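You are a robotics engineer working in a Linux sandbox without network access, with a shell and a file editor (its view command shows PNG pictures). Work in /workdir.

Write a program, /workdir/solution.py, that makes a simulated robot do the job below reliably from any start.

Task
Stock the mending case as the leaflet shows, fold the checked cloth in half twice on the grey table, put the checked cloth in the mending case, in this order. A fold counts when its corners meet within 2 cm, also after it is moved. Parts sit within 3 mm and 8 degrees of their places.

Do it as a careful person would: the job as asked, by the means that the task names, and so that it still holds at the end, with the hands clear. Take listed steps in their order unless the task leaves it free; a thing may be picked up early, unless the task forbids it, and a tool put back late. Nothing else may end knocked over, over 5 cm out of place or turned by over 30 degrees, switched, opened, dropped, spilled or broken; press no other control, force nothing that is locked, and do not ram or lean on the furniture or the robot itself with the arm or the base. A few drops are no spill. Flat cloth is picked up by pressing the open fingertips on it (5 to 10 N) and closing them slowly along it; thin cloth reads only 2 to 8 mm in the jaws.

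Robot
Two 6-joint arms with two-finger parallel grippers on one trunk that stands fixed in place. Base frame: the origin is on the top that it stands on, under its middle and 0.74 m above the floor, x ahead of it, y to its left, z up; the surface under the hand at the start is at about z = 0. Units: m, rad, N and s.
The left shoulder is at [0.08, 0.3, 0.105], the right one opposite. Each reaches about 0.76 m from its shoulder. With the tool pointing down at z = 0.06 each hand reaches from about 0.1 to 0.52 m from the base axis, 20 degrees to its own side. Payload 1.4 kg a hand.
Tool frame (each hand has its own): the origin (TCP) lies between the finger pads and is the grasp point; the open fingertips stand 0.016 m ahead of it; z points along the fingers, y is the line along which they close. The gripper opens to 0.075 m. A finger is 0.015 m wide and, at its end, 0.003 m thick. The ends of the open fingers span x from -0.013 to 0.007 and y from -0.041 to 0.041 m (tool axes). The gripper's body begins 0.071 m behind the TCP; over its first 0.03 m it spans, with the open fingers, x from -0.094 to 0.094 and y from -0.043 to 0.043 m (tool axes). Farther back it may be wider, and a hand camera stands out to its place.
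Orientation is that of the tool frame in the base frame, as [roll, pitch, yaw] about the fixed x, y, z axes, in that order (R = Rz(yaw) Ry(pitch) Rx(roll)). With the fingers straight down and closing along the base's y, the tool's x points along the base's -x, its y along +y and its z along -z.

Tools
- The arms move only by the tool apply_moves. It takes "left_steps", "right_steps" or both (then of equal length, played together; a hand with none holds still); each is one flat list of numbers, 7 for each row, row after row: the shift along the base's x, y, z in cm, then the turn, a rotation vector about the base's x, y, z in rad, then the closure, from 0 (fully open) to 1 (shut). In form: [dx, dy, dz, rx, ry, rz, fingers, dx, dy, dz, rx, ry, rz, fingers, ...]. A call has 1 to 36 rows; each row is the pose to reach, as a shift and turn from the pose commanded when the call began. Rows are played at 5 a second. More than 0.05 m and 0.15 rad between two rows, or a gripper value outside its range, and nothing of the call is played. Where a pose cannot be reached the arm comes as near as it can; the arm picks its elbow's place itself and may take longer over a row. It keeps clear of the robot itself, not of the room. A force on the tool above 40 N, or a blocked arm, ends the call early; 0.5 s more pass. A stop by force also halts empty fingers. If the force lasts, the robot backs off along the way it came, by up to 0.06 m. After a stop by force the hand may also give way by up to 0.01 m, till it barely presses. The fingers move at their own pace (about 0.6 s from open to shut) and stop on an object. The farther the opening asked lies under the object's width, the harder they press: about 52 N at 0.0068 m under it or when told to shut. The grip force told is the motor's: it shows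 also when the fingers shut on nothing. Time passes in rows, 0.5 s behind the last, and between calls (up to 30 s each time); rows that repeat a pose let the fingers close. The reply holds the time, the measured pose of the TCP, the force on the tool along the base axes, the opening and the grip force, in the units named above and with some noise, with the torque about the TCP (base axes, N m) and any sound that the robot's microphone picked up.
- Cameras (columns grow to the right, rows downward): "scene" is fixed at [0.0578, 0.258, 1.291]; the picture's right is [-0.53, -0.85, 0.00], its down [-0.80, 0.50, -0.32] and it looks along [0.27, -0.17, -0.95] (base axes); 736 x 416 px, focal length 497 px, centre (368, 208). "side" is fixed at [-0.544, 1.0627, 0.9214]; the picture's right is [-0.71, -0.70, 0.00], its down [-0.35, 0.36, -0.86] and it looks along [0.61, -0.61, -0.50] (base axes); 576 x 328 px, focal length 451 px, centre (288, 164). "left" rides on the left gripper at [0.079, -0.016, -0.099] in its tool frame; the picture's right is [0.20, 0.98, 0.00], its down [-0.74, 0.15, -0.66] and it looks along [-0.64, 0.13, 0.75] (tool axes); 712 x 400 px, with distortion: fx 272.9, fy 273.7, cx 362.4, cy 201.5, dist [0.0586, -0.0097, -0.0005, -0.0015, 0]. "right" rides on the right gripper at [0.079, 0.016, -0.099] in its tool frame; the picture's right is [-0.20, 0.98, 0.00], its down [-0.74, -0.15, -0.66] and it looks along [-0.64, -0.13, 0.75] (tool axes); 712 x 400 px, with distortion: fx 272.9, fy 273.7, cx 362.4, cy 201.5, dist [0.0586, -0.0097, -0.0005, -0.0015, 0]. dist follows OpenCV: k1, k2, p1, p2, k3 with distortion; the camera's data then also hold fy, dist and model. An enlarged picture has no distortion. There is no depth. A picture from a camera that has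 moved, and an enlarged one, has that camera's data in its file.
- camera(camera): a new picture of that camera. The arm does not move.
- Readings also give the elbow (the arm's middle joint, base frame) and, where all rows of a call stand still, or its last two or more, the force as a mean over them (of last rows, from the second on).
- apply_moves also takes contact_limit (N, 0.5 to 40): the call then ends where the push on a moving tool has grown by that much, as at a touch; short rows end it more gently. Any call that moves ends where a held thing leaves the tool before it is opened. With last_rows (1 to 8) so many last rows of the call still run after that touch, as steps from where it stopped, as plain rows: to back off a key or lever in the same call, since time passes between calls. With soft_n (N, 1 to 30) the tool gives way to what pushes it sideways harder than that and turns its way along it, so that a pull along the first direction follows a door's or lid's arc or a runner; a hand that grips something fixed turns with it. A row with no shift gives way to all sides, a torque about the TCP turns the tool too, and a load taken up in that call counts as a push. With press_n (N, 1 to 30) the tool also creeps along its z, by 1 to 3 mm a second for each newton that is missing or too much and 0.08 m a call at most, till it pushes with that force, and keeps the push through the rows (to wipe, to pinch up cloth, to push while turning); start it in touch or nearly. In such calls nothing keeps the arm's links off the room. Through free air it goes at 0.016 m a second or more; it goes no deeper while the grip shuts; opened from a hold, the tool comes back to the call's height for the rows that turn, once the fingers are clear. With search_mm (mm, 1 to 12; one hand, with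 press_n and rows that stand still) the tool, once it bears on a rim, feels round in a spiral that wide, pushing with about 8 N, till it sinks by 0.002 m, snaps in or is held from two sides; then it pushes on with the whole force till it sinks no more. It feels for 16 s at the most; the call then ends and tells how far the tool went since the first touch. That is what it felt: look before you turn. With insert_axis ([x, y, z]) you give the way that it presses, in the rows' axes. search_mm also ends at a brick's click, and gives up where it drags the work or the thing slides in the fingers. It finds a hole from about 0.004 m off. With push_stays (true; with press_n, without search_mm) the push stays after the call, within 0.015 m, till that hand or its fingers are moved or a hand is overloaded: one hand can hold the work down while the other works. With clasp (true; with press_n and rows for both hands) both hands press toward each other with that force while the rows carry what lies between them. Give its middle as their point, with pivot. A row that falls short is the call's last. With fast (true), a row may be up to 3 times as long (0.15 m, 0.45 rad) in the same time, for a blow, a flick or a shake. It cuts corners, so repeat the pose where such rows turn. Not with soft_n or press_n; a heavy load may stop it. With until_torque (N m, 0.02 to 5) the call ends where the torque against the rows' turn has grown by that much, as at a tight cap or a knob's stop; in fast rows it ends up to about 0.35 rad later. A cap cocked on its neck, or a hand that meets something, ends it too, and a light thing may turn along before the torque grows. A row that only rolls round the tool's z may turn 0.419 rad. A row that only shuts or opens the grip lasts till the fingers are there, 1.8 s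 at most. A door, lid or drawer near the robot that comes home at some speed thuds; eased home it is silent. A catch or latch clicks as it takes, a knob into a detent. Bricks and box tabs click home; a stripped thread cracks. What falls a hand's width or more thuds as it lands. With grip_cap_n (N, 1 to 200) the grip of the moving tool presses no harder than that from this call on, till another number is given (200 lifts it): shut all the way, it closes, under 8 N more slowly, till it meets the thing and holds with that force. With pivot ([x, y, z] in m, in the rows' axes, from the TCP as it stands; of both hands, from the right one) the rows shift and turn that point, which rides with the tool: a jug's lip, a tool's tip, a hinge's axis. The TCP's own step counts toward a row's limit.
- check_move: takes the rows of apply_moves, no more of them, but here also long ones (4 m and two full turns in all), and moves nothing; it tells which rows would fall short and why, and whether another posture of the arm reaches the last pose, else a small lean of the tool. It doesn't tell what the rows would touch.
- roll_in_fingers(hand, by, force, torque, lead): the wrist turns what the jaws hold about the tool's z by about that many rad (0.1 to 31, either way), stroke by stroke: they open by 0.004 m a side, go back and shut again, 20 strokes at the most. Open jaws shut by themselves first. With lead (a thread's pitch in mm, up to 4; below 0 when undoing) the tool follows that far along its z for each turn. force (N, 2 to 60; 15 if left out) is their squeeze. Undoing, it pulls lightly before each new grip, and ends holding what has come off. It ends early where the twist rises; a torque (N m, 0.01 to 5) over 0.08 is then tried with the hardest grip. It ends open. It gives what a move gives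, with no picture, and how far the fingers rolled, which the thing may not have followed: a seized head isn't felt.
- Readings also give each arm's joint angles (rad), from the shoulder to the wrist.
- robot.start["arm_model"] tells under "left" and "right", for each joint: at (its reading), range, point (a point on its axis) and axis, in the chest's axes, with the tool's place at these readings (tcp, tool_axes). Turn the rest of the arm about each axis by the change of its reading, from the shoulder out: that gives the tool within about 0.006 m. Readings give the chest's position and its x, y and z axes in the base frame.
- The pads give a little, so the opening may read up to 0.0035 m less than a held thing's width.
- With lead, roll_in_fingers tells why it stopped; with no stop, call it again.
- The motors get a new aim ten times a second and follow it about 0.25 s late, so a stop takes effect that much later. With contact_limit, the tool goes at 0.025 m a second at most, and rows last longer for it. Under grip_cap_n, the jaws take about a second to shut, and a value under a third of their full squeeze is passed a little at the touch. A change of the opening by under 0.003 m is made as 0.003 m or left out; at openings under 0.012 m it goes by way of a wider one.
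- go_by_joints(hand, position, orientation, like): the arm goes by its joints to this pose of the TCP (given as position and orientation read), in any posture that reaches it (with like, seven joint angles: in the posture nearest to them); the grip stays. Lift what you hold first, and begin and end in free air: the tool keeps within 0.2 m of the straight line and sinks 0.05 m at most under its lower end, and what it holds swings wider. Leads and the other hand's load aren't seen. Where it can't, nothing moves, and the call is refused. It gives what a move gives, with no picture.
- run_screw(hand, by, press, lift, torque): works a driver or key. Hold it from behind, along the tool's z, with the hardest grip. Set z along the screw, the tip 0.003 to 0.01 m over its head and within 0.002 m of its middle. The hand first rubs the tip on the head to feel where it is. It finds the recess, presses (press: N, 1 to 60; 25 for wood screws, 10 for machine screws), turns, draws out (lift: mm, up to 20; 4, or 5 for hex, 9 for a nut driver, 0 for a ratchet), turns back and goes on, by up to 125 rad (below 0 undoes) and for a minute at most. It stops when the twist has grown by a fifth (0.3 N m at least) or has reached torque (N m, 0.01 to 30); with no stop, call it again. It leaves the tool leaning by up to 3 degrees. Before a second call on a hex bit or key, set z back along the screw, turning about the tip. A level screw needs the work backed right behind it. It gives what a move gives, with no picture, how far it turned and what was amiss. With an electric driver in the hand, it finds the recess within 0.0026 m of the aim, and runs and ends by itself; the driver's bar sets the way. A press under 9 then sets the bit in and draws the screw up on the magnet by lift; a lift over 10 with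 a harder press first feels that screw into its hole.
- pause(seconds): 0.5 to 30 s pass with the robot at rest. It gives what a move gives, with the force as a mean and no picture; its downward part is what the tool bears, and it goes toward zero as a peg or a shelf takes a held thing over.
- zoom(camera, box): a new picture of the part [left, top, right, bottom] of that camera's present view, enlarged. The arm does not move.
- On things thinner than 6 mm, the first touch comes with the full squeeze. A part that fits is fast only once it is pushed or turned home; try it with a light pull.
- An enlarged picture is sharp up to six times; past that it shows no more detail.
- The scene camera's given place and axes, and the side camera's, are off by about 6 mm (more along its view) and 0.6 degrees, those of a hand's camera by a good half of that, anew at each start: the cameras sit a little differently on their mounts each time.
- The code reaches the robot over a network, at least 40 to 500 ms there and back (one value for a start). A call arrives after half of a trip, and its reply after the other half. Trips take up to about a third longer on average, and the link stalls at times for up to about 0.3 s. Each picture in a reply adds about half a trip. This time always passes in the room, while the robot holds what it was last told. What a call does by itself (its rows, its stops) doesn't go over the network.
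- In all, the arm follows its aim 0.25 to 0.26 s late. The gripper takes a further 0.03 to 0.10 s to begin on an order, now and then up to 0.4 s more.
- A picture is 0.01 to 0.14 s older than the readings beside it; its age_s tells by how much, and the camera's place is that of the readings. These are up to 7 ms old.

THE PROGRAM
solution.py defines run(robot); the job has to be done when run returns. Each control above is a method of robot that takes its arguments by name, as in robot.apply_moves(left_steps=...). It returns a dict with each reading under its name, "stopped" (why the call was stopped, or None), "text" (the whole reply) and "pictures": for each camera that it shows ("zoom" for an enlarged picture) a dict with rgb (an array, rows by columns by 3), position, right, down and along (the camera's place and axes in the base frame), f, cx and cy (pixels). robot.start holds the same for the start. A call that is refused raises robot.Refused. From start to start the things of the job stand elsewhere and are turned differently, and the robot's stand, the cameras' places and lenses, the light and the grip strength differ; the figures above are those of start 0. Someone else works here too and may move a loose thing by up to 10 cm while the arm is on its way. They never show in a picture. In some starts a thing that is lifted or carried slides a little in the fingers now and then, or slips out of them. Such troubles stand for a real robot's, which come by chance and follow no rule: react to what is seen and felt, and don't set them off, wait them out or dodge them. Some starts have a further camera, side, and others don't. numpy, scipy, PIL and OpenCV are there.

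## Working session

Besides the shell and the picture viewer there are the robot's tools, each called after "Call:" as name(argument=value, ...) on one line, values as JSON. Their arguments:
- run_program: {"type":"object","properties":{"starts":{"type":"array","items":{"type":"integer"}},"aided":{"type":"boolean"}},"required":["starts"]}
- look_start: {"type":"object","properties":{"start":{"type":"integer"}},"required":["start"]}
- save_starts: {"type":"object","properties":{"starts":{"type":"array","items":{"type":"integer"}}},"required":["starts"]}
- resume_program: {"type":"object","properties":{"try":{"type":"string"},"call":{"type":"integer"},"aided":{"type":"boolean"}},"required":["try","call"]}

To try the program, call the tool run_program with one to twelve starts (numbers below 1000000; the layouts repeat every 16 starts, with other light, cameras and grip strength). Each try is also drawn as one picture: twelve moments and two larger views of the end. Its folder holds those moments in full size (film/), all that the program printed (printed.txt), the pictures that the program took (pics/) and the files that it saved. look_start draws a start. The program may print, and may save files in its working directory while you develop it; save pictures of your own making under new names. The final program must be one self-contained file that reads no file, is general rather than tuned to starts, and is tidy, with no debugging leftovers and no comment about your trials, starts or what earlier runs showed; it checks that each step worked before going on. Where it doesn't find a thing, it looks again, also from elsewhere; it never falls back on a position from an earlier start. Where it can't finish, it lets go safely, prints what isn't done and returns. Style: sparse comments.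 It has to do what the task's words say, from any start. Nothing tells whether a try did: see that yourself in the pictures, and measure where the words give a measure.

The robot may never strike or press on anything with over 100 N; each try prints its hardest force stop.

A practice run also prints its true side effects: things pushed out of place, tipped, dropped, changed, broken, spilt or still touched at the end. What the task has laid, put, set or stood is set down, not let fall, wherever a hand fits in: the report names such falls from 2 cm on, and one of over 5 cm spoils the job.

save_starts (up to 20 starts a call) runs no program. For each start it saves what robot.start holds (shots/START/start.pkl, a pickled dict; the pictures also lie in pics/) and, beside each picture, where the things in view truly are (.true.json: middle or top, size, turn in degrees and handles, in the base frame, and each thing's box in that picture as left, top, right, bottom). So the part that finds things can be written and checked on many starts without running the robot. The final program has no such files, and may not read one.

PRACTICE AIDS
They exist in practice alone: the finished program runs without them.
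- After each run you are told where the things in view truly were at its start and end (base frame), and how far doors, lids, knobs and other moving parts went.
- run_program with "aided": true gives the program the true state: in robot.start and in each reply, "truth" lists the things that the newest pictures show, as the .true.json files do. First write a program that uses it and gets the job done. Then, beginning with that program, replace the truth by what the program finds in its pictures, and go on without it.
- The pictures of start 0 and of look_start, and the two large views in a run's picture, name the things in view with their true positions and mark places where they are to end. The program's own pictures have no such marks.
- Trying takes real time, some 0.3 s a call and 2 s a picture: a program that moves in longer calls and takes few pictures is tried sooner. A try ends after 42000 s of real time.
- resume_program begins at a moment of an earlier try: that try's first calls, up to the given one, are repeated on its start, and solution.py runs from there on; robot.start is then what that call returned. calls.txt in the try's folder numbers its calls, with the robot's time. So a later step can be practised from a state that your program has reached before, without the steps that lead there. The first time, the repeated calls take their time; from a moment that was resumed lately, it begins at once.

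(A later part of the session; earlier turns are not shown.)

```bash
cd /workdir && cat >> t161.py <<'E'
print(v['held'], SEATS['tape measure'], SHAPES['tape measure'].reach)
for dz in (0,.0005,.001,.002):
  a.held=held=Part('tape measure',np.array([.0012,-.0004,.0236+dz]),unit(np.array([-.094,0,-1.])))
  spot=st.seat('tape measure'); turns=span(2,.1); arm=a
  matrices = hand_down(heading(arm.outward(spot)) + turns, standing_lean(held.axis))
  tools = pose(spot + held.shape.resting_height(matrices @ (held.axis * [1, 0, 1])) * Z - matrices @ held.middle, matrices)
  print(dz,(arm.clearance(tools, held.shape.width + .008)*1000).round(1)[::2])
E
python3 t161.py | tail -6; grep -h "held tape" runs/19*_start*/log.txt runs/189_start*/log.txt | awk '{print $5,$6,$7,$8,$9}' | cut -c1-40 | awk 'NR%4==0' | head -20; grep -l "cannot get there" runs/1[6-9]*/log.txt
```

```text
pin pot[ 246.1 -254.8    5. ][0. 0. 1.]1.00 False
('tape measure', array([0.0009, 0.    , 0.0234]), array([-0.0932, -0.    , -0.9957])) (0.041, -0.084, 0.011, 0.005) 0.0085
0 [-3.5 -4.3 -4.1 -4.4 -4.2 -3.7 -4.4 -3.2 -3.9 -1.1 -3.3 -5.3 -4.2 -3.3 -3.9 -4.  -4.5 -4.5 -4.1 -4.  -4.1]
0.0005 [-3.6 -4.3 -4.1 -4.4 -4.2 -3.7 -4.5 -3.2 -3.4 -1.1 -3.3 -5.3 -4.2 -3.3 -3.4 -4.  -4.5 -4.5 -4.1 -4.  -4.1]
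0.001 [-3.6 -4.3 -4.1 -4.4 -4.1 -3.7 -4.5 -3.1 -2.9 -1.1 -3.4 -5.3 -4.3 -2.9 -2.9 -4.  -4.5 -4.5 -4.1 -4.  -4.1]
0.002 [-3.6 -4.2 -4.1 -4.4 -4.1 -3.8 -4.4 -3.1 -1.9 -1.  -3.4 -5.3 -4.2 -1.9 -1.9 -3.9 -4.4 -4.4 -4.1 -4.  -4.2]
measure[10.9 -0.6 23.9][-0.56 0. -0.83]0
measure[ 1.3 -0.3 23.6][-0.09 -0.
measure[ 1.3 -0.3 23.5][-0.09 -0.
measure[ 0.2 -0.4 23.5][-0.1 -0.
measure[ 1.2 -0.3 25.2][-0.1 0.
measure[ 7. -0.3 24.9][-0.38 0.
measure[ 7. -0.3 25. ][-0.38
measure[ 0.6 0.1 24.4][-0. -0.
measure[ 1.6 -0.1 24.3][-0.11 -0.
measure[ 1.1 -0.9 23.4][-0.09 -0.
measure[ 1. -0.9 23.5][-0.09 -0.
measure[ 2.8 0.7 24. ][-0.1
measure[ 0.1 -0.4 24.2][-0.1 0.
measure[ 0.1 -0.4 24.2][-0.1 0.
measure[ 2. -0.3 23.1][-0.1 -0.
measure[-1.1 -0.4 26.5][-0.01 -0. -1.
measure[ 1.6 -0.2 24.6][-0. -0.
measure[ 1.6 -0.2 24.7][-0. -0.
measure[ 4.7 0.4 23.4][-0.39 0.
measure[-1.2 0. 23.7][-0. -0. -1.]0.96
runs/161_start13/log.txt
runs/161_start2/log.txt
runs/161_start9/log.txt
runs/165_start324/log.txt
runs/165_start330/log.txt
runs/174_start322/log.txt
runs/174_start326/log.txt
runs/174_start409/log.txt
runs/174_start411/log.txt
runs/174_start417/log.txt
runs/174_start451/log.txt
runs/174_start468/log.txt
runs/174_start482/log.txt
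runs/174_start486/log.txt
runs/175_start411/log.txt
runs/175_start486/log.txt
runs/190_start529/log.txt
runs/191_start536/log.txt
```

```bash
cd /workdir && cat >> t161.py <<'E'
print('---')
turns=np.arange(-.5,.11,.05)
for lean in (.05,.094,.15):
  matrices = hand_down(heading(arm.outward(spot)) + turns, lean)
  tools = pose(spot + held.shape.resting_height(matrices @ (held.axis * [1, 0, 1])) * Z - matrices @ held.middle, matrices)
  for gap in (.008,.004):
    hand=np.vstack([finger_balls(held.shape.width+gap), HAND_BALLS]); pts=apply(tools,hand[:,:3])
    print(lean,gap,'room',((rig.room.distance(pts)-hand[:,3]).min(1)*1000).round(1))
  print('self',(self_clearance('right',backward(a.root,tools),hand)*1000).round(1))
print(heading(arm.outward(spot)), heading(rig.room.case[:3,0]))
E
python3 t161.py | sed -n '/---/,$p'
```

```text
---
0.05 0.008 room [-2.  -1.8 -1.8 -1.8 -1.8 -1.8 -1.5 -0.5  0.5  1.6  2.8  3.3  3.6]
0.05 0.004 room [-1.8 -1.8 -1.8 -1.8 -1.8 -1.7 -0.8  0.1  1.   2.   3.   3.3  3.7]
self [36.7 31.6 26.7 21.9 17.4 13.2  9.5  6.6  4.9  3.5  2.6  1.9  1.3]
0.094 0.008 room [-1.9 -1.9 -1.9 -1.9 -1.9 -1.9 -1.   0.   1.1  2.2  3.2  3.2  3.2]
0.094 0.004 room [-1.9 -1.9 -1.9 -1.9 -1.9 -1.2 -0.3  0.6  1.5  2.5  3.2  3.2  3.2]
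self [34.4 29.  23.7 18.5 13.5  8.7  4.4  0.9 -1.3 -2.5 -3.4 -4.2 -4.7]
0.15 0.008 room [-1.4 -0.7 -0.2 -0.2 -0.2 -0.1  0.3  1.1  2.   3.1  3.8  3.8  3.8]
0.15 0.004 room [-0.2 -0.2 -0.2 -0.2 -0.1  0.2  0.8  1.6  2.5  3.4  3.8  3.8  3.8]
self [ 32.4  26.8  21.1  15.5  10.    4.6  -0.5  -5.   -7.8  -9.1 -10.1 -10.9 -11.5]
-0.12907814343912843 -0.0011839641705420584
```

```bash
cd /workdir && cat > e.py <<'E'
from ed import *
sub('3_room.py','''        walls = np.minimum(TABLE_HALF[0] - local[..., 0], TABLE_HALF[1] + .04 - abs(local[..., 1]))
''','''        # No camera sees what stands out from a wall beside the robot.
        beyond = np.interp(local[..., 0], [-.3, -.22], [-.03, .04])
        walls = np.minimum(TABLE_HALF[0] - local[..., 0], TABLE_HALF[1] + beyond - abs(local[..., 1]))
''')
sub('6_stock.py','''        turns = span(2, .1)
        matrices = hand_down(heading(arm.outward(spot))''','''        turns = span(2, .05)
        matrices = hand_down(heading(arm.outward(spot))''')
sub('6_stock.py','''        order = [i for i in np.argsort(.4 * strain + .02 / np.clip(room, 1e-4, .012)) if room[i] > -.001]
''','''        costs = .4 * strain + .02 / np.clip(room, 1e-4, .012) - 2000 * np.minimum(room, 0)
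        order = [i for i in np.argsort(costs) if room[i] > -.002]
''')
E
python3 e.py && python3 t161.py | head -5; sed -n '/^class SecondFold/,/^def stow\|^class Stow/p' src/7_cloth.py | head -210
```

```text
[-1.9372 -0.3827  0.8628 -0.5742  0.0621  0.4415] [ 0.0258 -0.4425  0.0426]
5 [ 0.0002 -0.0007 -0.0016 -0.0016 -0.0017]
follow
[0.0173 0.0053] [-0.1464 -0.2379  0.7544 -0.591   0.0166  0.1317] True
follow
class SecondFold(Fold):
    """The far end is turned over onto the near one. The right hand has the corners, the left one the first fold."""
    LAYERS, INSETS, DEPTHS, SPLAYS, STRETCH = 2, (.028, .032), (.03, .0285), (.6, .55), .005
    FORCE, LEAD, PUSH, FARTHEST = 14, .005, 2, 0
    TILT, LANDING = .35, -.0235
    PEEK, LIFT = (.03, .035), (.03, .08)
    HIGH = (-.17, .12, .1), (-.17, .17, .2)
    DOWN = (-.185, .115, .3), (-.15, .112, TILT), (-.11, .095, TILT), (-.085, .075, TILT)
    NEAR = (-.085, .05, TILT), (-.069, .035, TILT)

    def see_corners(self, arms, toward, reach=.03):
        """The raised first fold looks nearer to the other corner than it is."""
        super().see_corners(arms, toward, reach)
        left, right = self.arms
        if left in arms:
            width = (self.corners[left] - self.corners[right]) @ self.inward(right)
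            dev('NOTE width', width * 1000)  #D
            if abs(width - CLOTH / 2) > .04:
                raise Trouble('the folded cloth has not the width that it should have')
            self.corners[left] = self.corners[left] + (np.clip(width + .0165, .1645, .17) - width) * self.inward(right)

    def missed(self):
        """The right hand has also missed where the lower layer stays behind on the table."""
        right = self.rig.right
        self.go(*[self.PEEK] * 2)
        behind = tip(right.tool) + grid(span(.006, .002) - .026, span(.03, .002)) @ [self.onward, self.inward(right)]
        covered = (cloth_evidence([right.look()], self.rig.room.grounded(behind)) > 0).mean()
        dev('NOTE behind', covered); dev_now(self.rig, 'checked')  #D
        empty = super().missed()
        arms = [arm for arm in self.arms if arm in empty or arm is right and covered > .12]
        if arms:
            self.go((.026, .014), (.026, .006))
            self.pin_and_open(.03, -1, .042, arms)
        return arms

    def track_lying_end(self, reach=.03):
        """Follow the lying end, which the pull drags along and turns a little."""
        (left, right), before = self.arms, dict(self.corners)
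        with suppress(Trouble):
            self.see_corners([right], -1, reach)
        turn = rot((before[right] - self.corners[right]) @ self.inward(right) / CLOTH * Z)
        self.onward = turn @ self.onward
        self.corners[left] = self.corners[right] + turn @ (before[left] - before[right])

    def shortfall(self, sign):
        """How much less cloth than usual lies beyond the right fingers, as the stripes behind them tell."""
        right = self.rig.right
        spot = flat(tip(right.tool)) - .055 * self.onward - .008 * self.inward(right) + .016 * Z
        expected = 6 * (2.5 * LAYER - right.gap)
        phase = sign * stripe_phase(right.look(), spot, -self.onward) / np.exp(1j * PI * expected / CHECK)
        return expected + np.angle(phase + 1e-9) * CHECK / PI

    def pull_to_end(self):
        """Pull level, so that the new fold rolls on, and return where to land.

        An upper half that tows the lower one is lifted off it.
        """
        right, onward, usual, towed, sign = self.rig.right, -.055, self.LANDING, 0, None
        for _ in range(7):
            self.settle(onward, .021, self.TILT)
            before = self.corners[right]
            self.track_lying_end()
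            if sign is None:
                second_stripe = self.corners[right] - .02 * self.onward + .025 * self.inward(right)
                sign = -np.sign(stripe_phase(right.look(), second_stripe + 2 * LAYER * Z, -self.onward).real)
            landing = usual + .82 * self.shortfall(sign)
            moved = (self.corners[right] - before) @ self.onward
            onward, towed = onward - moved, towed + moved
            dev('NOTE roll', onward * 1000, moved * 1000, 'landing', landing * 1000, sign); dev_now(self.rig, 'pull')  #D
            if onward > landing - .006:
                break
            onward = min(onward + .02, landing - .003)
            if towed > .011:
                self.go((-.058, .075, self.TILT), (-.048, .055, self.TILT), (min(onward, -.036), .033, self.TILT))
                usual, towed = self.LANDING - .003, 0
        return landing

    def make(self, beside):
        self.take_up()
        self.go(self.LIFT)
        held = np.mean([*self.corners.values()], 0)
        middle = held + (.28 - held[0]) / self.onward[0] * self.onward
        self.square_up(middle + max(beside[1] + .13 - middle[1], 0) * Y, self.onward)
        dev('NOTE aside', (beside[1] + .13 - middle[1]) * 1000, heading(-self.onward))  #D
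        self.splays = dict(zip(self.arms, (.68, .44)))
        dev_now(self.rig, 'lift'); dev_look(self.arms)  #D
        self.go(*self.HIGH)
        dev_now(self.rig, 'high'); dev_look(self.arms)  #D
        self.go(*self.DOWN)
        dev_now(self.rig, 'low'); dev_look(self.arms)  #D
        self.shift_corners(.04)
        self.track_lying_end(.05)
        self.insets = dict(zip(self.arms, np.add(self.INSETS, [-.002, .002])))
        dev_held(self.arms)  #D
        self.go(*self.NEAR)
        landing = self.pull_to_end()
        self.settle(landing, .01, self.TILT)
        dev_now(self.rig, 'down'); dev_step(self)  #D
        self.stroke_open(landing)
        self.leave()
        return Sheet(pose(self.corners[self.rig.right] + CLOTH / 4 * (X + Y)), [CLOTH / 2, CLOTH / 2])

    def stroke_open(self, onward):
        """Let go of the pinched ridge, which now lies folded back, and stroke it flat."""
        gaps = np.array([.008, .014, .02, .02])
        self.rig.play({arm: ([self.tool(arm, onward + gap / 2, .01, self.TILT, -gap) for gap in gaps], gaps) for arm in self.arms})
        dev_now(self.rig, 'wide')  #D
        self.go((onward + .022, .02, self.TILT, -.02), (onward + .035, .05, .2, -.02), step=.006)
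        dev_now(self.rig, 'open'); dev_step(self)  #D
        left, right = self.arms
        self.insets = {left: .022, right: .042}
        self.stroke(onward - .02, 1, .066)
        dev_step(self)  #D
        self.leave()
        self.see_corners([right], -1)
        right.stand_aside(self.corners[right] + grid(span(.12, .04), span(.12, .04), [0]))
        self.arms, self.corners[left], self.insets[left], self.splays[left] = [left], self.corners[right], 0, .1
        self.onward = rot(PI / 4 * Z) @ self.onward
        left.travel(self.tool(left, -.07, .05))
        self.stroke(-.058, 1, .072)


TOW_PATH = [(.11, -.015), (.07, -.01), (.035, -.005), (0, 0), (-.055, .018), (-.102, -.008), (-.106, -.055), (-.086, -.095)]


def astride(corner, lean, inward, height, gap):
    """The pose over a corner with the inner fingertip at this place and the outer one a little lower."""
    turn = rot(-.003 / max(gap + .003, .024) * Y)
    return corner @ at_tip([inward, 0, height] - gap / 2 * turn @ X, turn @ hand_down(-PI / 2, lean))


class Folder:
    """Folds the cloth and lays it in the case."""

    def __init__(self, rig):
        self.rig, self.room, self.failures = rig, rig.room, 0
        self.sheet = self.peak = self.depth = None
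        self.beside = max(self.tray[1, 3] + .15, .55 * self.tray[1, 3] + .08) * Y

    @property
    def tray(self):
        return self.room.case @ pose(TRAY_MIDDLE, rot(PI / 2 * Z))

    def survey(self):
        """See all of the cloth, with a hand camera too where the scene camera's sight is blocked or too slanting."""
        rig = self.rig
        unseen = area = self.sheet.points(.04) if self.sheet else self.room.free_spots(.05)
        direction, views = self.sheet.frame[:3, 0] if self.sheet else X, []
        for attempt in range(6):
            if attempt < 2:
                rig.stand_aside(area)
                views = [rig.look(area + .3 * (area - area.mean(0)))]
            else:
                views += rig.look_closer(unseen)
            self.sheet = find_sheet(views, self.room, direction)
            unseen = area = self.sheet.points(.015) if self.sheet else self.room.free_spots(.05)
            if self.sheet:
                steepness = unit(place(rig.scene.frame) - area.mean(0))[2]
                slanting = attempt < 3 and self.sheet.folds() != 0 and steepness < .85
                unseen = area[cloth_evidence(views[1:] if slanting else views, area) == 0]
                if len(unseen) <= .02 * attempt * len(area):
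                    dev_cloth(self.sheet)  #D
                    return self.sheet
        raise Trouble('the cloth was not found')

    def slides(self, goal, turn):
        """Fingertip spots, drift and turn of slides toward the goal, best first. An open cloth needs both hands."""
        rig, sheet, middle = self.rig, self.sheet, place(self.sheet.frame)
        long = sheet.size > .75 * CLOTH
        across = Y if long.all() else sheet.frame[:3, long.argmax()] * np.sign(sheet.frame[1, long.argmax()])
        choices = []
        for part, detour in product(turn * np.array([1, .75, .5, 0]), np.outer([0, .014, .04], abs(turn) * (X + .6 * Y))):
            drift = rot(-part / 2 * Z) @ (goal + detour - middle) / np.sinc(part / 2 / PI)
            left_over = .12 * abs(turn - part) + .5 * norm(detour)
            if long.any():
                lead = .06 * unit(drift)[0] * long.all()
                choices += [(left_over + abs(ahead - lead) / 2, dict(zip(rig.arms, middle + ahead * X + np.outer([.12, -.12], across))),
                             drift, part) for ahead in span(.06 if long.all() else .03, .03)]
            if not long.all():
                choices += [(left_over + misfit + .01 * norm(spot - place(arm.root)), {arm: spot}, fitting, part)
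                            for misfit, spot, fitting in sheet.tows(drift, part) for arm in rig.arms]
        return [choice[1:] for choice in sorted(choices, key=lambda choice: choice[0])]

    def plan_slides(self, goal, turn):
        """The cloth's motions and the hands' ways for the slides that there is room for."""
        def room_round(points):
            return np.minimum(self.room.distance(points), body_distance(points)).min()

        def ways_for(arm, points, turns):
            for twist in (0, .5, -.5, 1, -1):
                yaws = heading(arm.outward(points.mean(0))) + turns - turns.mean() + twist
                way = np.array(arm.leaning(at_tip(points, hand_down(yaws))))
                if arm.clearance(shifted(way, (.01 + points[0, 2]) * Z), 0, alone=True).min() > .012:
                    yield way

        def apart(ways):
            joints = [backward(arm.root, way) for arm, way in zip(self.rig.arms, ways)]
            return min(self.rig.left.apart(*joints).min(), .04) if ways[1:] else .04

        area, offered = self.sheet.points(-.008) + .012 * Z, []
        for spots, drift, part in self.slides(goal, turn):
            if offered.count(set(spots)) == (2 if self.sheet.folds() else 5):
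                continue
            motions = self.sheet.arc(drift, part)
            tracks = {arm: self.room.grounded(apply(motions, [spot])[:, 0]) for arm, spot in spots.items()}
            if any(abs(norm(flat(track - place(arm.root))) - .39).max() > .2 for arm, track in tracks.items()):
                continue
            if room_round(apply(motions, area)) < min(room_round(area) - .005, .005):
                continue
            ways = max(product(*(ways_for(arm, track, heading(motions[:, :3, 0])) for arm, track in tracks.items())),
```

```bash
cd /workdir && for s in 547 536 541 540; do echo == $s; sed -n '/STATE ready2/,$p' runs/191_start$s/log.txt | grep -E 'NOTE roll|cloth (pull|down|open|Sheet)|cloth .*@' | cut -c1-150 | tail -16; done
```

```text
== 547
612 837s  NOTE roll -49.9 -5.1 landing -19.3 1.0
618 844s  NOTE roll -27.2 -2.7402 landing -37.8 1.0
663 898s  cloth sheet [326.  37.] 0.42 [187. 171.] 0.91 | @291,-66 3:-14,-11,-1 2:-20,-19,-9 1:-14,-17,-10 | max 29 0.046 0.28
680 932s  cloth sheet [ 376. -104.] -1.56 [180. 171.] 0.91 | @302,-30 3:-3,16,-2 2:-8,24,-10 1:-8,18,-11 | max 27 0.051 0.28
690 947s  cloth shut | @305,-32 3:-3,15,-2 2:-8,23,-10 1:-9,18,-11 | max 26 0.055 0.26
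692 950s  cloth lifted | @306,-32 3:-3,16,-2 2:-8,24,-10 1:-9,19,-11 | max 27 0.053 0.25
711 967s  cloth laid | @349,-307 3:1,10,-4 2:-2,19,-10 1:-8,22,-11 | max 25 0.055 0.24
717 974s  cloth sheet [ 412. -393.] 1.46 [174. 169.] 0.91 | @349,-308 3:1,10,-4 2:-2,18,-10 1:-8,22,-11 | max 25 0.052 0.26
728 991s  cloth sheet [ 392. -392.] 1.54 [173. 168.] 0.92 | @322,-311 3:5,10,-5 2:2,19,-10 1:-4,22,-11 | max 24 0.051 0.26
== 536
704 1164s  NOTE roll -68.5 13.5 landing -28.9 1.0
711 1175s  NOTE roll -49.1 0.6001 landing -22.2 1.0
717 1184s  NOTE roll -30.8 1.6678 landing -35.5 1.0
758 1244s  cloth sheet [319.  81.] 0.05 [169. 182.] 0.91 | @252,-6 3:8,-17,10 2:13,-18,-3 1:20,-15,-4 | max 25 0.023 0.27
772 1273s  cloth sheet [427.  81.] -1.49 [169. 177.] 0.91 | @348,145 3:-15,-8,9 2:-17,-14,-3 1:-14,-21,-4 | max 25 0.023 0.27
782 1292s  cloth sheet [368.  46.] -1.57 [168. 177.] 0.91 | @300,118 3:-17,-7,9 2:-19,-12,-3 1:-17,-19,-4 | max 25 0.023 0.27
795 1318s  cloth shut | @308,107 3:-17,-5,10 2:-20,-10,-3 1:-18,-18,-4 | max 25 0.024 0.26
797 1321s  cloth lifted | @314,104 3:-17,-5,10 2:-19,-11,-3 1:-18,-18,-4 | max 25 0.046 0.25
816 1345s  cloth laid | @376,-171 3:-13,-2,8 2:-14,-8,-5 1:-19,-14,-5 | max 24 0.049 0.23
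822 1354s  cloth sheet [ 425. -254.] 1.41 [168. 156.] 0.90 | @376,-170 3:-13,-3,8 2:-14,-8,-5 1:-19,-15,-5 | max 24 0.05 0.24
833 1375s  cloth sheet [ 402. -242.] 1.55 [167. 171.] 0.92 | @332,-168 3:-11,-4,8 2:-12,-9,-5 1:-15,-17,-5 | max 23 0.037 0.27
== 541
611 824s  NOTE roll -51.6 -3.4 landing -17.7 1.0
617 830s  NOTE roll -25.9 -5.7 landing -27.0 1.0
665 886s  cloth sheet [330.  91.] 0.38 [194. 172.] 0.90 | @283,-10 3:-13,-3,0 2:-22,-12,-11 1:-20,-11,-13 | max 27 0.039 0.28
688 937s  cloth sheet [423.  -9.] -1.55 [194. 173.] 0.88 | @332,56 3:3,13,-1 2:-2,24,-11 1:-3,22,-13 | max 26 0.029 0.28
704 957s  cloth sheet [384. -20.] -1.52 [194. 174.] 0.90 | @292,47 3:4,14,-1 2:0,26,-11 1:-1,23,-13 | max 28 0.03 0.28
716 973s  cloth shut | @294,44 3:4,14,-1 2:-1,25,-11 1:-1,23,-13 | max 27 0.03 0.27
718 976s  cloth lifted | @294,44 3:5,14,-1 2:0,25,-11 1:-1,23,-13 | max 27 0.054 0.27
737 993s  cloth laid | @340,-200 3:10,9,-1 2:9,21,-9 1:6,24,-10 | max 26 0.037 0.26
750 1010s  cloth sheet [ 415. -286.] 1.47 [183. 175.] 0.92 | @340,-201 3:10,10,-1 2:9,22,-9 1:6,25,-10 | max 27 0.047 0.27
== 540
605 861s  NOTE roll -60.2 5.2 landing -10.3 1.0
611 868s  NOTE roll -42.8 2.561 landing -36.0 1.0
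617 875s  NOTE roll -37.2 -1.8094 landing -10.2 1.0
623 882s  NOTE roll -14.2 -2.9847 landing -10.3 1.0
664 932s  cloth sheet [318. 182.] 0.22 [178. 180.] 0.88 | @267,86 3:-26,-3,-5 2:-4,14,-9 1:-1,11,-10 | max 29 0.032 0.29
679 962s  cloth sheet [420. 134.] -1.58 [177. 182.] 0.89 | @339,204 3:5,26,-4 2:18,2,-8 1:14,-1,-9 | max 28 0.032 0.28
690 980s  cloth shut | @342,199 3:7,23,-5 2:21,-2,-9 1:17,-5,-10 | max 30 0.027 0.27
692 984s  cloth lifted | @344,195 3:7,23,-5 2:20,-2,-9 1:16,-5,-10 | max 29 0.054 0.26
711 1005s  cloth laid | @370,-84 3:13,12,1 2:22,-10,-4 1:17,-12,-5 | max 25 0.035 0.26
717 1012s  cloth sheet [ 448. -159.] 1.58 [180. 183.] 0.86 | @370,-85 3:13,14,2 2:23,-8,-3 1:18,-10,-4 | max 25 0.04 0.28
```

```bash
cd /workdir && cat t156.py; cat vw.py | head -30; sed -n '/^def stripe_phase/,/^def \|^class /p' src/7_cloth.py; grep -n "^CLOTH\|^CHECK\|LAYER =" src/*.py
```

```text
import sys,os,re,numpy as np
def get(l):
    m=re.findall(r'@\S+ 3:(\S+) 2:(\S+) 1:(\S+) \| max (\d+)',l)
    d=np.array([[0,0,0]]+[[float(x) for x in w.split(',')] for w in m[-1][:3]]); return d-d[2:].mean(0)
M=lambda d:np.linalg.norm(d[...,:,None,:]-d[...,None,:,:],axis=-1).max((-1,-2))
rows=[]
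for r in sorted(os.listdir('runs')):
    if not re.match(sys.argv[1],r) or not os.path.exists(f'runs/{r}/log.txt'): continue
    t=open(f'runs/{r}/log.txt').read()
    if 'STATE fold2' not in t: continue
    L=lambda s:re.findall(r'cloth .*max.*',s)[-1]
    try: a=get(L(t[:t.index('STATE fold2')])); b=get(L(t))[:,[1,0,2]]*[-1,1,1]
    except Exception: continue
    h=float(re.findall(r'NOTE aside \S+ (\S+)',t)[-1]); c,s=np.cos(h),np.sin(h); a[:,:2]=a[:,:2]@np.array([[c,-s],[s,c]])
    R=np.array(re.findall(r'roll (\S+) (\S+) landing (\S+)',t),float); g=re.findall(r'GAP (\S+) ([\d.]+)\n',t)[-1]
    base=float(re.findall(r'LANDING = .35, (\S+)',open(f'runs/{r}/solution.py').read())[0])*1000
    tow=0;hop=0
    for m in R[:-1,1]:
        tow+=m
        if tow>11: hop+=1;tow=0
    rows.append((r,h>.15,hop,*map(float,g),R[-1,2]-base,R[-1,0]-R[-1,2],R[-1,1],a,b,base))
if __name__=='__main__':
  for r in sorted(rows,key=lambda r:r[5]): print('%-8s near%d hop%d gaps %.1f %.1f fb %5.1f past %4.1f lastmove %4.1f'%(r[0].replace('_start','/'),*r[1:8]),*[' '.join('%3d,%3d,%2d'%tuple(c) for c in d[:2].round())+' c2x%3d M%d |'%(d[2,0].round(),M(d)) for d in r[8:10]])
"""vw.py "who:camera:k ..." RUN ... -> v/a.png ; k-th view (after ready2) with that caller and camera"""
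import sys,re
from devlib import *
rows=[]; spec=[s.split(':') for s in sys.argv[1].split()]; W=1800//len(spec); W=min(W,712); H=W*9//16
for run in sys.argv[2:]:
    name=run.replace('/','_start'); V=runviews(name); log=open(f'runs/{name}/log.txt').read()
    n0=int((re.findall(r'(\d+) \d+s +STATE ready2',log) or [0])[-1]); ims=[]
    for who,cam,k,*box in spec:
        L=[v for v in V if v['n']>=n0 and who in v['who'] and v['camera'][0]==cam]
        if len(L)<=int(k) or not L: ims.append(np.zeros((H,W,3),np.uint8)); continue
        v=L[int(k)]; im=cv2.imread(v['file'])
        if box: x,y,s=map(float,box[0].split(',')); h,w=im.shape[:2]; im=im[int(y*h):int((y+s)*h),int(x*w):int((x+s)*w)]
        im=cv2.resize(im,(W,H),interpolation=cv2.INTER_AREA); cv2.putText(im,f"{run} {v['n']} {v['camera']}",(5,16),0,.5,(0,255,255),1); ims.append(im)
    rows.append(np.hstack(ims))
cv2.imwrite('v/a.png',np.vstack(rows))
def stripe_phase(view, spot, along):
    """The phase at the spot of the stripes that cross this direction, as a unit complex number; 0 if none show."""
    offsets = grid(span(.046, .002), span(.022, .002))
    pixels = view.project(spot + offsets @ [along, np.cross(Z, along)])
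    weights = np.exp(-norm(offsets / [.018, .009]) ** 2 / 2) * view.shows(pixels) + 1e-9
    shades = lookup(view.tints[1] - view.tints[0], pixels)
    turns, scales = grid(np.arange(-.8, .41, .04), np.arange(.8, 1.3, .04)).T
    waves = np.exp(1j * PI / CHECK * offsets @ (scales * [np.cos(turns), np.sin(turns)]))
    fits = weights * (shades - np.average(shades, weights=weights)) @ waves / weights.sum()
    best = fits[abs(fits).argmax()]
    return best / abs(best) if abs(best) > .04 else 0


# ----------------------------------------------------------------- folding

PEAK_FORCE, PIN_FORCE = 18, 3.5
T = {}  #D


def squeeze(rig, poses, opening, shut=.001, cap=200):
src/7_cloth.py:5:CLOTH, LAYER = .333, .00105
src/7_cloth.py:6:CHECK = CLOTH / 20
```

```bash
cd /workdir && python3 vw.py "shortfall:r:0 shortfall:r:-2 shortfall:r:-1" 191/547 191/536 191/541 191/540
```

```text
(no output)
```

View /workdir/v/a.png

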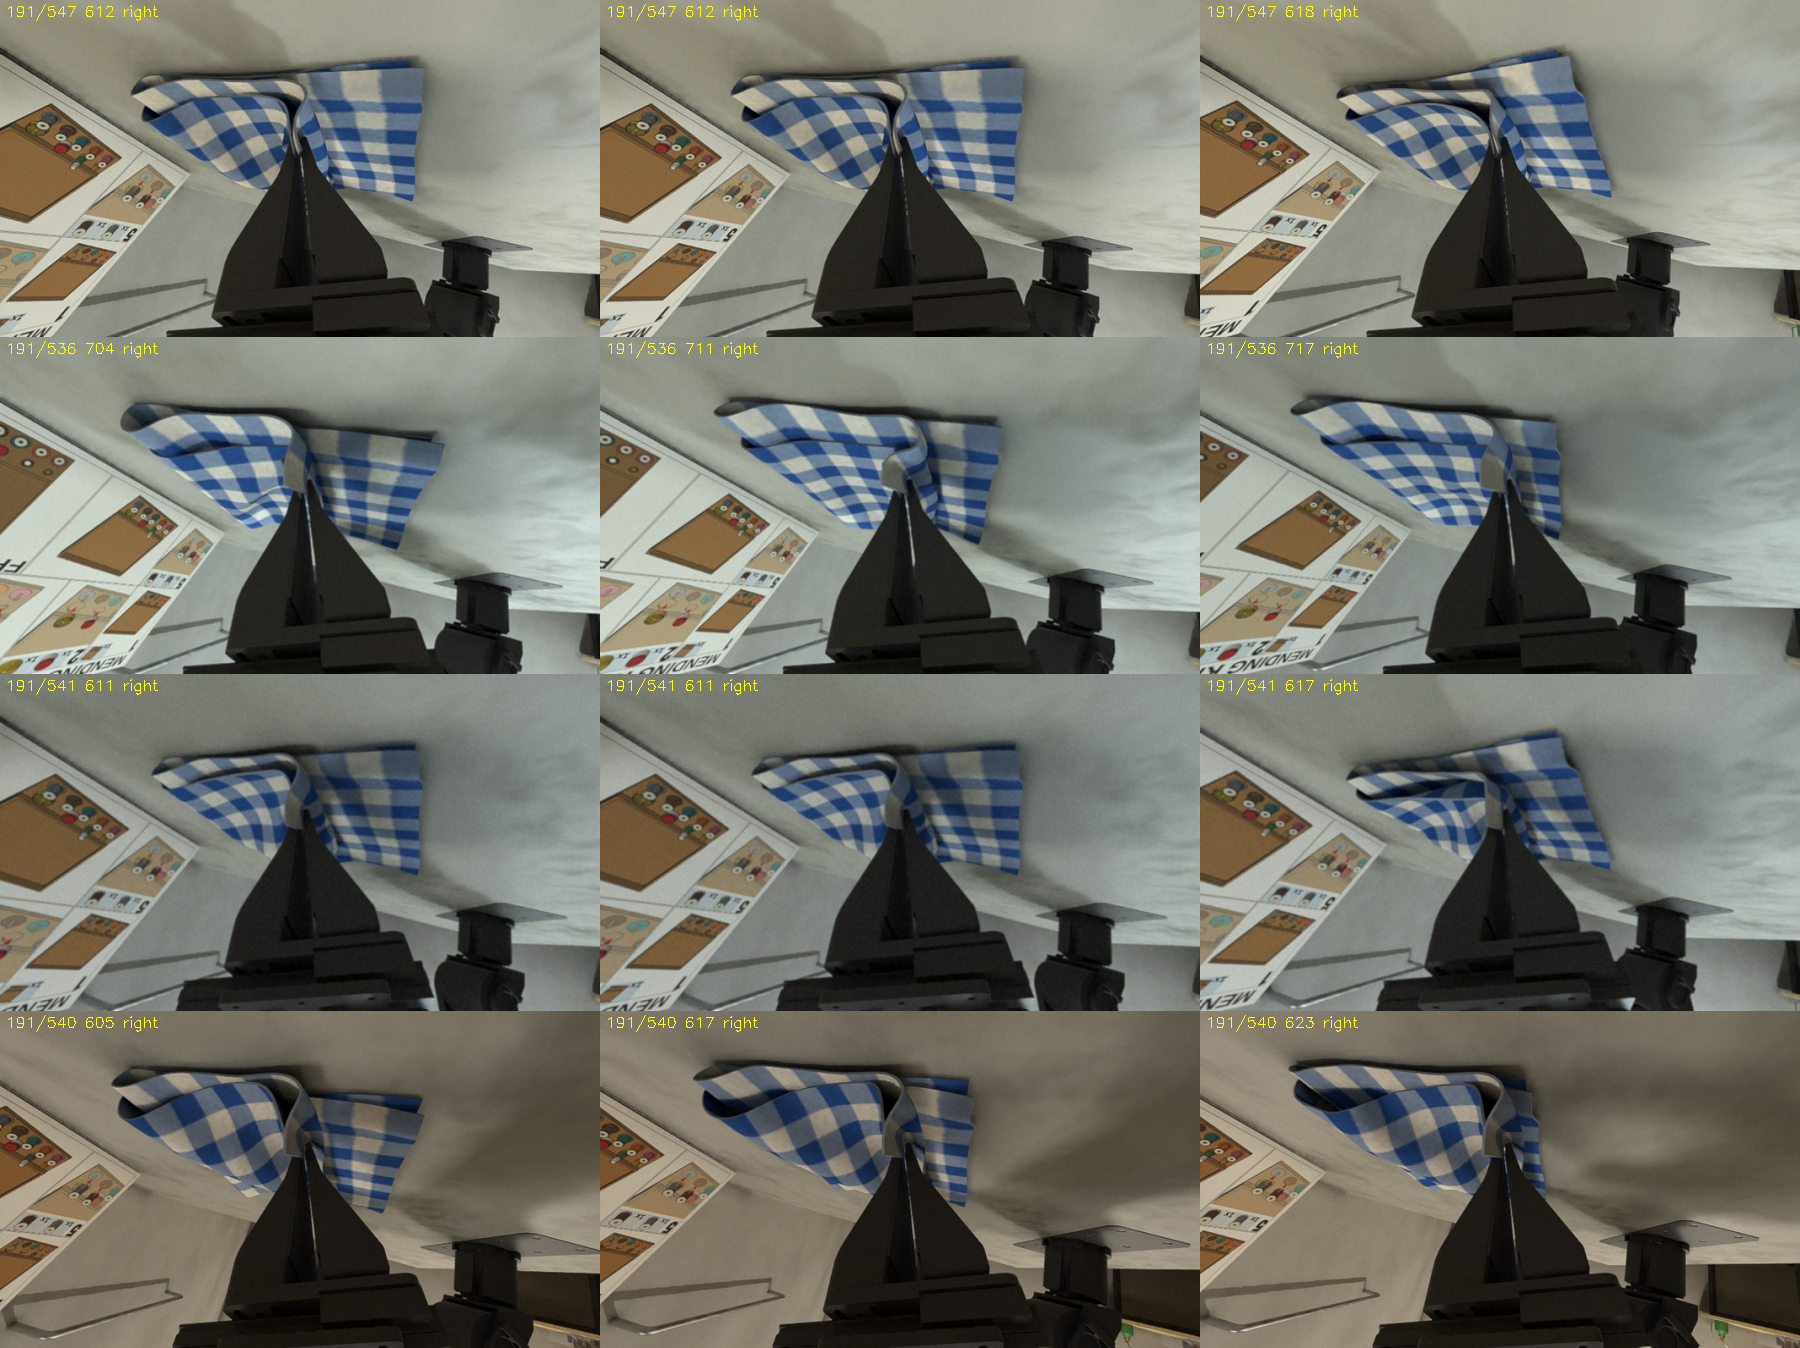

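```bash
cd /workdir && sed -n '/^def dev_now/,/^def dev_look/p' src/dev_hooks.py | cut -c1-260; sed -n '/STATE ready2/,$p' runs/191_start547/log.txt | grep -vE '^\S+ \S+ {4,}' | cut -c1-170 | sed -n 12,44p; sed -n '/^def find_corner/,/^def stripe_phase/p' src/7_cloth.py; sed -n '/^class Fold:/,/^class FirstFold/p' src/7_cloth.py
```

```text
def dev_now(rig, tag):
    if T.get('now'): rig.call('camera', camera='scene'); C = true_corners(rig); dev('now', tag, *[f'{x[0]:.0f},{x[1]:.0f},{x[2]:.0f}' for x in C * 1000], '|', *[f'{x[0]:.0f},{x[1]:.0f},{x[2]:.0f}' for a in rig.arms for x in [tip(a.tool) * 1000]])
def dev_room(arm, tools):
    if not T.get('room'): return
    j = backward(arm.root, np.array(tools)); hand = np.vstack([finger_balls(arm.gap), HAND_BALLS * arm.mirror]); sets = (*LINK_BALLS, hand)
    pts = np.concatenate([apply(f, b[:, :3]) for f, b in zip(links(arm.root, j), sets)], 1)
    d = arm.room.distance(pts) - np.vstack(sets)[:, 3]; own = self_clearance(arm.side, j, hand).min(); m = np.minimum(j - LOWER, UPPER - j).min()
    if d.min() < .012 or own < .012 or m < .02: dev('TIGHT', arm.side[0], [f.name for f in traceback.extract_stack()[-6:-2]], round(d.min() * 1000), pts.reshape(-1, 3)[d.argmin()].round(2), 'own', round(own * 1000), 'range', round(m, 2))
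def virtual_parts(rig):
    rig.room.parts = [Part(n, apply(rig.room.case, [*SEATS[n][:2], SEATS[n][3]])) for n in ORDER]
def dev_look(arms):
599 821s  now lift 434,-42,86 152,-80,1 145,-78,3 430,-52,90 | 412,81,77 431,-21,75
601 824s  now high 456,-38,181 262,-70,1 256,-69,3 450,-48,184 | 446,86,168 455,-19,167
603 828s  now low 367,-45,88 262,-70,1 256,-69,3 362,-55,91 | 360,80,79 368,-25,76
605 828s  corner r see_corners 1:9,3,1 2:3,4,3
605 828s  held r0:12,-1,-3 r3:19,3,-11 gaps 4.1 3.1
610 837s  corner r see_corners 1:4,2,1 2:-2,3,3
612 837s  NOTE roll -49.9 -5.1 landing -19.3 1.0
613 837s  now pull 304,-47,38 262,-73,1 256,-72,3 298,-57,41 | 298,78,28 306,-27,27
617 844s  corner r see_corners 1:4,1,1 2:-2,1,3
618 844s  NOTE roll -27.2 -2.7402 landing -37.8 1.0
619 844s  now pull 284,-52,39 266,-79,1 260,-79,3 280,-61,40 | 277,74,28 287,-31,27
622 850s  now down 293,-55,29 267,-80,1 262,-81,2 289,-64,30 | 285,71,16 296,-35,16
627 852s  now wide 287,-58,25 267,-80,1 261,-81,2 280,-64,31 | 283,73,16 294,-39,14
629 854s  now open 281,-61,12 267,-80,1 262,-81,2 268,-73,9 | 259,72,52 271,-46,52
637 864s  now open 294,-59,10 280,-78,1 275,-79,2 281,-72,10 | 279,78,52 296,-36,51
645 867s  corner r see_corners 0:18,20,10 1:4,1,1 2:-1,-0,2 3:5,7,10
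655 886s  now open 298,-55,11 284,-72,1 278,-74,2 284,-66,10 | 298,-52,47 164,-718,151
663 898s  cloth sheet [326.  37.] 0.42 [187. 171.] 0.91 | @291,-66 3:-14,-11,-1 2:-20,-19,-9 1:-14,-17,-10 | max 29 0.046 0.28
663 898s  STATE fold2
667 906s  NOTE case moved 0.2535
677 927s  slide [ 0.3665 -0.1176  0.    ] -1.9911 right [ 0.38  0.06  0.38 -0.17] expect sheet [ 377. -109.] -1.52 [187. 171.] 0.91
680 932s  cloth sheet [ 376. -104.] -1.56 [180. 171.] 0.91 | @302,-30 3:-3,16,-2 2:-8,24,-10 1:-8,18,-11 | max 27 0.051 0.28
680 932s  STATE slid
681 932s  NOTE case moved 0.2107
681 932s  NOTE overhang 261.9
685 938s  NOTE peak depth 66.0
690 947s  cloth shut | @305,-32 3:-3,15,-2 2:-8,23,-10 1:-9,18,-11 | max 26 0.055 0.26
691 950s  GAP 3.8
692 950s  cloth lifted | @306,-32 3:-3,16,-2 2:-8,24,-10 1:-9,19,-11 | max 27 0.053 0.25
693 950s  NOTE case moved 0.288
693 950s  NOTE pushed 0.0 False
695 953s  NOTE case moved 0.3982
695 953s  NOTE pushed 0.0 False
def find_corner(views, guess, along, across, reach=.03):
    """The corner near the guess from which the cloth extends along and across; None if there is none."""
    for outside, inside, step, turns in ((reach + .02, reach + .04, .002, span(.24, .06)), (.032, .06, .0008, span(.15, .025))):
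        steps = np.arange(-outside, inside, step)
        fits = []
        for turn in turns:
            axes = np.array([along, across]) @ rot(turn * Z).T
            evidence = cloth_evidence(views, guess + grid(steps, steps) @ axes, .08).reshape(len(steps), -1) * step ** 2
            sums = evidence[::-1, ::-1].cumsum(0).cumsum(1)[::-1, ::-1]
            offset = steps[[*np.unravel_index(sums.argmax(), sums.shape)]] - step / 2
            fits.append((sums.max() - evidence.clip(0).sum(), (evidence > 0).sum() * step ** 2, offset, axes))
        _, area, offset, (along, across) = max(fits, key=lambda fit: fit[0])
        if area < .0004 or offset.min() < .006 - outside:
            return None
        guess = guess + offset @ [along, across]
    return guess


def stripe_phase(view, spot, along):
class Fold:
    """Both hands pinch up the far end of the cloth and bring it onto the other end."""

    def __init__(self, rig, sheet):
        self.rig, self.arms = rig, rig.arms
        edge, _, width = min(sheet.edges(), key=lambda each: each[0][0, 0])
        self.onward = edge[:3, 0]
        self.corners = {arm: place(edge) - width / 2 * self.inward(arm) for arm in self.arms}
        self.insets, self.splays = dict(zip(self.arms, self.INSETS)), dict(zip(self.arms, self.SPLAYS))

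    def inward(self, arm):
        return np.cross(Z, self.onward) * (1 if arm is self.rig.left else -1)

    def tool(self, arm, onward, height, tilt=0., opening=0.):
        """The pose with the rear fingertip at this place from the hand's corner; a tilt points the fingers back."""
        turn = rot(tilt * np.cross(Z, self.onward))
        matrix = turn @ hand_down(heading(self.inward(arm)), self.splays[arm])
        point = self.corners[arm] + self.insets[arm] * self.inward(arm) + onward * self.onward
        return at_tip(point + (height + .006 * abs(matrix[2, 0])) * Z + opening / 2 * turn @ self.onward, matrix)

    def go(self, *stops, arms=None, step=.012, opening=None):
        self.rig.carry({arm: [self.tool(arm, *stop) for stop in stops] for arm in arms or self.arms}, step, opening)

    def see_corners(self, arms, toward, reach=.03):
        overview = self.rig.look(np.vstack([corner + grid([-.1, .1], [-.1, .1], [0]) for corner in self.corners.values()]))
        for arm in arms:
            corner = find_corner([arm.look(), overview], self.corners[arm], toward * self.onward, self.inward(arm), reach)
            dev_corner(arm, corner)  #D
            if corner is None:
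                raise Trouble('a corner of the cloth is not where it should be')
            self.corners[arm] = corner

    def spacing(self):
        return norm(self.corners[self.rig.left] - self.corners[self.rig.right])

    def shift_corners(self, onward):
        self.corners = {arm: corner + onward * self.onward for arm, corner in self.corners.items()}

    def square_up(self, middle, onward):
        spacing, self.onward = self.spacing() + self.STRETCH, onward
        self.corners = {arm: middle - spacing / 2 * self.inward(arm) for arm in self.arms}

    def within_reach(self):
        """Splay the hands as far as they need to reach their corners; returns whether that is enough."""
        for arm in self.arms:
            while not arm.reaches(np.array([self.tool(arm, self.FARTHEST, height) for height in (-.01, .02)]), .08).all():
                self.splays[arm] += .04
                if self.splays[arm] > .82:
                    return False
        return True

    def take_up(self):
        arms = self.arms
        self.rig.take_places({arm: shifted(self.tool(arm, .05, .05), -.07 * (self.LAYERS - 1) * self.inward(arm))
                              for arm in arms}, .04)
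        for attempt in range(4):
            self.pinch(arms, attempt)
            dev('GAP', *[arm.gap * 1000 for arm in self.arms])  #D
            arms = self.missed()
            if not arms:
                return
        raise Trouble('the fingers did not catch the cloth')

    def missed(self):
        return [arm for arm in self.arms if arm.gap < 1.2 * LAYER]

    def pinch(self, arms, attempt):
        """Gather the edge between one fingertip on the cloth and one that sweeps in from beside it."""
        depths = dict(zip(self.arms, np.add(self.DEPTHS, .002 * attempt)))
        opening = max(depths.values()) + .008

        def tool(arm, height, gap):
            if self.LAYERS == 1:
                return self.tool(arm, depths[arm] - opening, height, -.03, gap)
            return self.tool(arm, depths[arm], height, -.0022 / max(gap, .025), -gap)

        def pressed(arm, gap):
            return arm.pressing(shifted(tool(arm, 0, gap), self.LEAD * self.onward), self.FORCE, self.PUSH * self.onward)

        for arm in arms:
            arm.set_opening(opening)
        self.rig.carry({arm: [tool(arm, .04, opening)] for arm in arms})
        self.see_corners(arms, 1)
        self.within_reach()
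        for arm in arms:
            arm.settle(tool(arm, .002 + .005 * self.LAYERS, opening))
        self.rig.play({arm: ([arm.pressing(tool(arm, 0, opening), self.FORCE * share) for share in (0, .3, .6, 1, 1)], None)
                       for arm in arms})
        dev_now(self.rig, 'pressed'); dev_look(arms)  #D
        self.rig.play({arm: ([pressed(arm, opening)], None) for arm in arms})
        dev_now(self.rig, 'loaded')  #D
        squeeze(self.rig, {arm: partial(pressed, arm) for arm in arms}, opening)
        dev_now(self.rig, 'shut'); dev_look(arms)  #D
        self.rig.carry({arm: [shifted(arm.tool, height * Z) for height in (0, .012)] for arm in arms}, .006)

    def settle(self, *stop):
        for arm in self.arms:
            arm.settle(self.tool(arm, *stop), .008)

    def pin_and_open(self, onward, toward, opening, arms):
        """Hold the cloth down with one finger while the other one opens, a little higher, onward or back."""
        openings = np.r_[0, 0, np.linspace(0, opening, 7)]
        forces = np.minimum(2 * np.arange(9), PIN_FORCE)
        self.rig.play({arm: ([arm.pressing(self.tool(arm, onward + min(toward, 0) * gap, 0, -.07 * toward, gap), force)
                              for gap, force in zip(openings, forces)], openings) for arm in arms})
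        self.rig.carry({arm: [shifted(arm.tool, height * Z) for height in (.006, .05)] for arm in arms}, .008)
        dev_now(self.rig, 'open')  #D

    def stroke(self, onward, toward, length):
        self.go(*[(onward - .012, .05, -.08 * toward)] * 3, opening=0)
        self.go((onward - .012, .014, -.08 * toward), (onward, .008, -.08 * toward), step=.008)
        self.pin_and_open(onward, toward, length, self.arms)

    def leave(self):
        self.rig.carry({arm: [shifted(arm.goal, .02 * Z), shifted(arm.goal, .05 * Z - .06 * self.inward(arm))] for arm in self.arms})
        [arm.look() for arm in self.arms]  #D


class FirstFold(Fold):
```

```bash
cd /workdir && cat > t162.py <<'E'
import sys,re,numpy as np
from t156 import rows,M
out=[]
for r in rows:
    t=open(f'runs/{r[0]}/log.txt').read(); t=t[:t.index('STATE fold2')]; t=t[t.rindex('NOTE aside'):]
    h=float(re.findall(r'NOTE aside \S+ (\S+)',t)[-1]); c,s=np.cos(h),np.sin(h); Rm=np.array([[c,-s],[s,c]])
    P=lambda tag:[np.array([[float(x) for x in w.split(',')] for w in l.replace('|','').split()])[:,:2]@Rm for l in re.findall(rf'now {tag} (.*)',t)]
    try: lo,dn=P('low')[0],P('down')[0]
    except Exception: continue
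    d=(dn-lo)[1:3].mean(0); R=np.array(re.findall(r'roll (\S+) (\S+) landing (\S+)',t),float)
    out.append((d[1],d[0],r,R))
out.sort(key=lambda o:o[0])
print(len(out))
for dy,dx,r,R in out[:int(sys.argv[2])]:
    print('%-8s lat %4.0f along %4.0f near%d hop%d'%(r[0].replace('_start','/'),dy,-dx,r[1],r[2]),'fb',(R[:,2]-r[10]).round().astype(int),*[' '.join('%3d,%3d'%tuple(c[:2]) for c in d[:2].round())+' M%d |'%(M(d)) for d in r[8:10]])
for a,b in ((-99,-8),(-8,-5),(-5,-2),(-2,2),(2,5),(5,99)):
    S=[o for o in out if a<=o[0]<b]
    if S: print(a,b,len(S),'M2 %.1f Mend %.1f ok %.2f'%(np.mean([M(o[2][8]) for o in S]),np.mean([M(o[2][9]) for o in S]),np.mean([M(o[2][9])<=20 for o in S])),'mean',np.mean([o[2][8][:2,:2].mean(0) for o in S],0).round(1),'sd',np.std([o[2][8][:2,:2].mean(0) for o in S],0).round(1))
E
python3 t162.py '(17[6-9]|18|19)' 22
```

```text
Traceback (most recent call last):
  File "/workdir/t162.py", line 2, in <module>
    from t156 import rows,M
  File "/workdir/t156.py", line 14, in <module>
    h=float(re.findall(r'NOTE aside \S+ (\S+)',t)[-1]); c,s=np.cos(h),np.sin(h); a[:,:2]=a[:,:2]@np.array([[c,-s],[s,c]])
            ~~~~~~~~~~~~~~~~~~~~~~~~~~~~~~~~~~~~~^^^^
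IndexError: list index out of range
```

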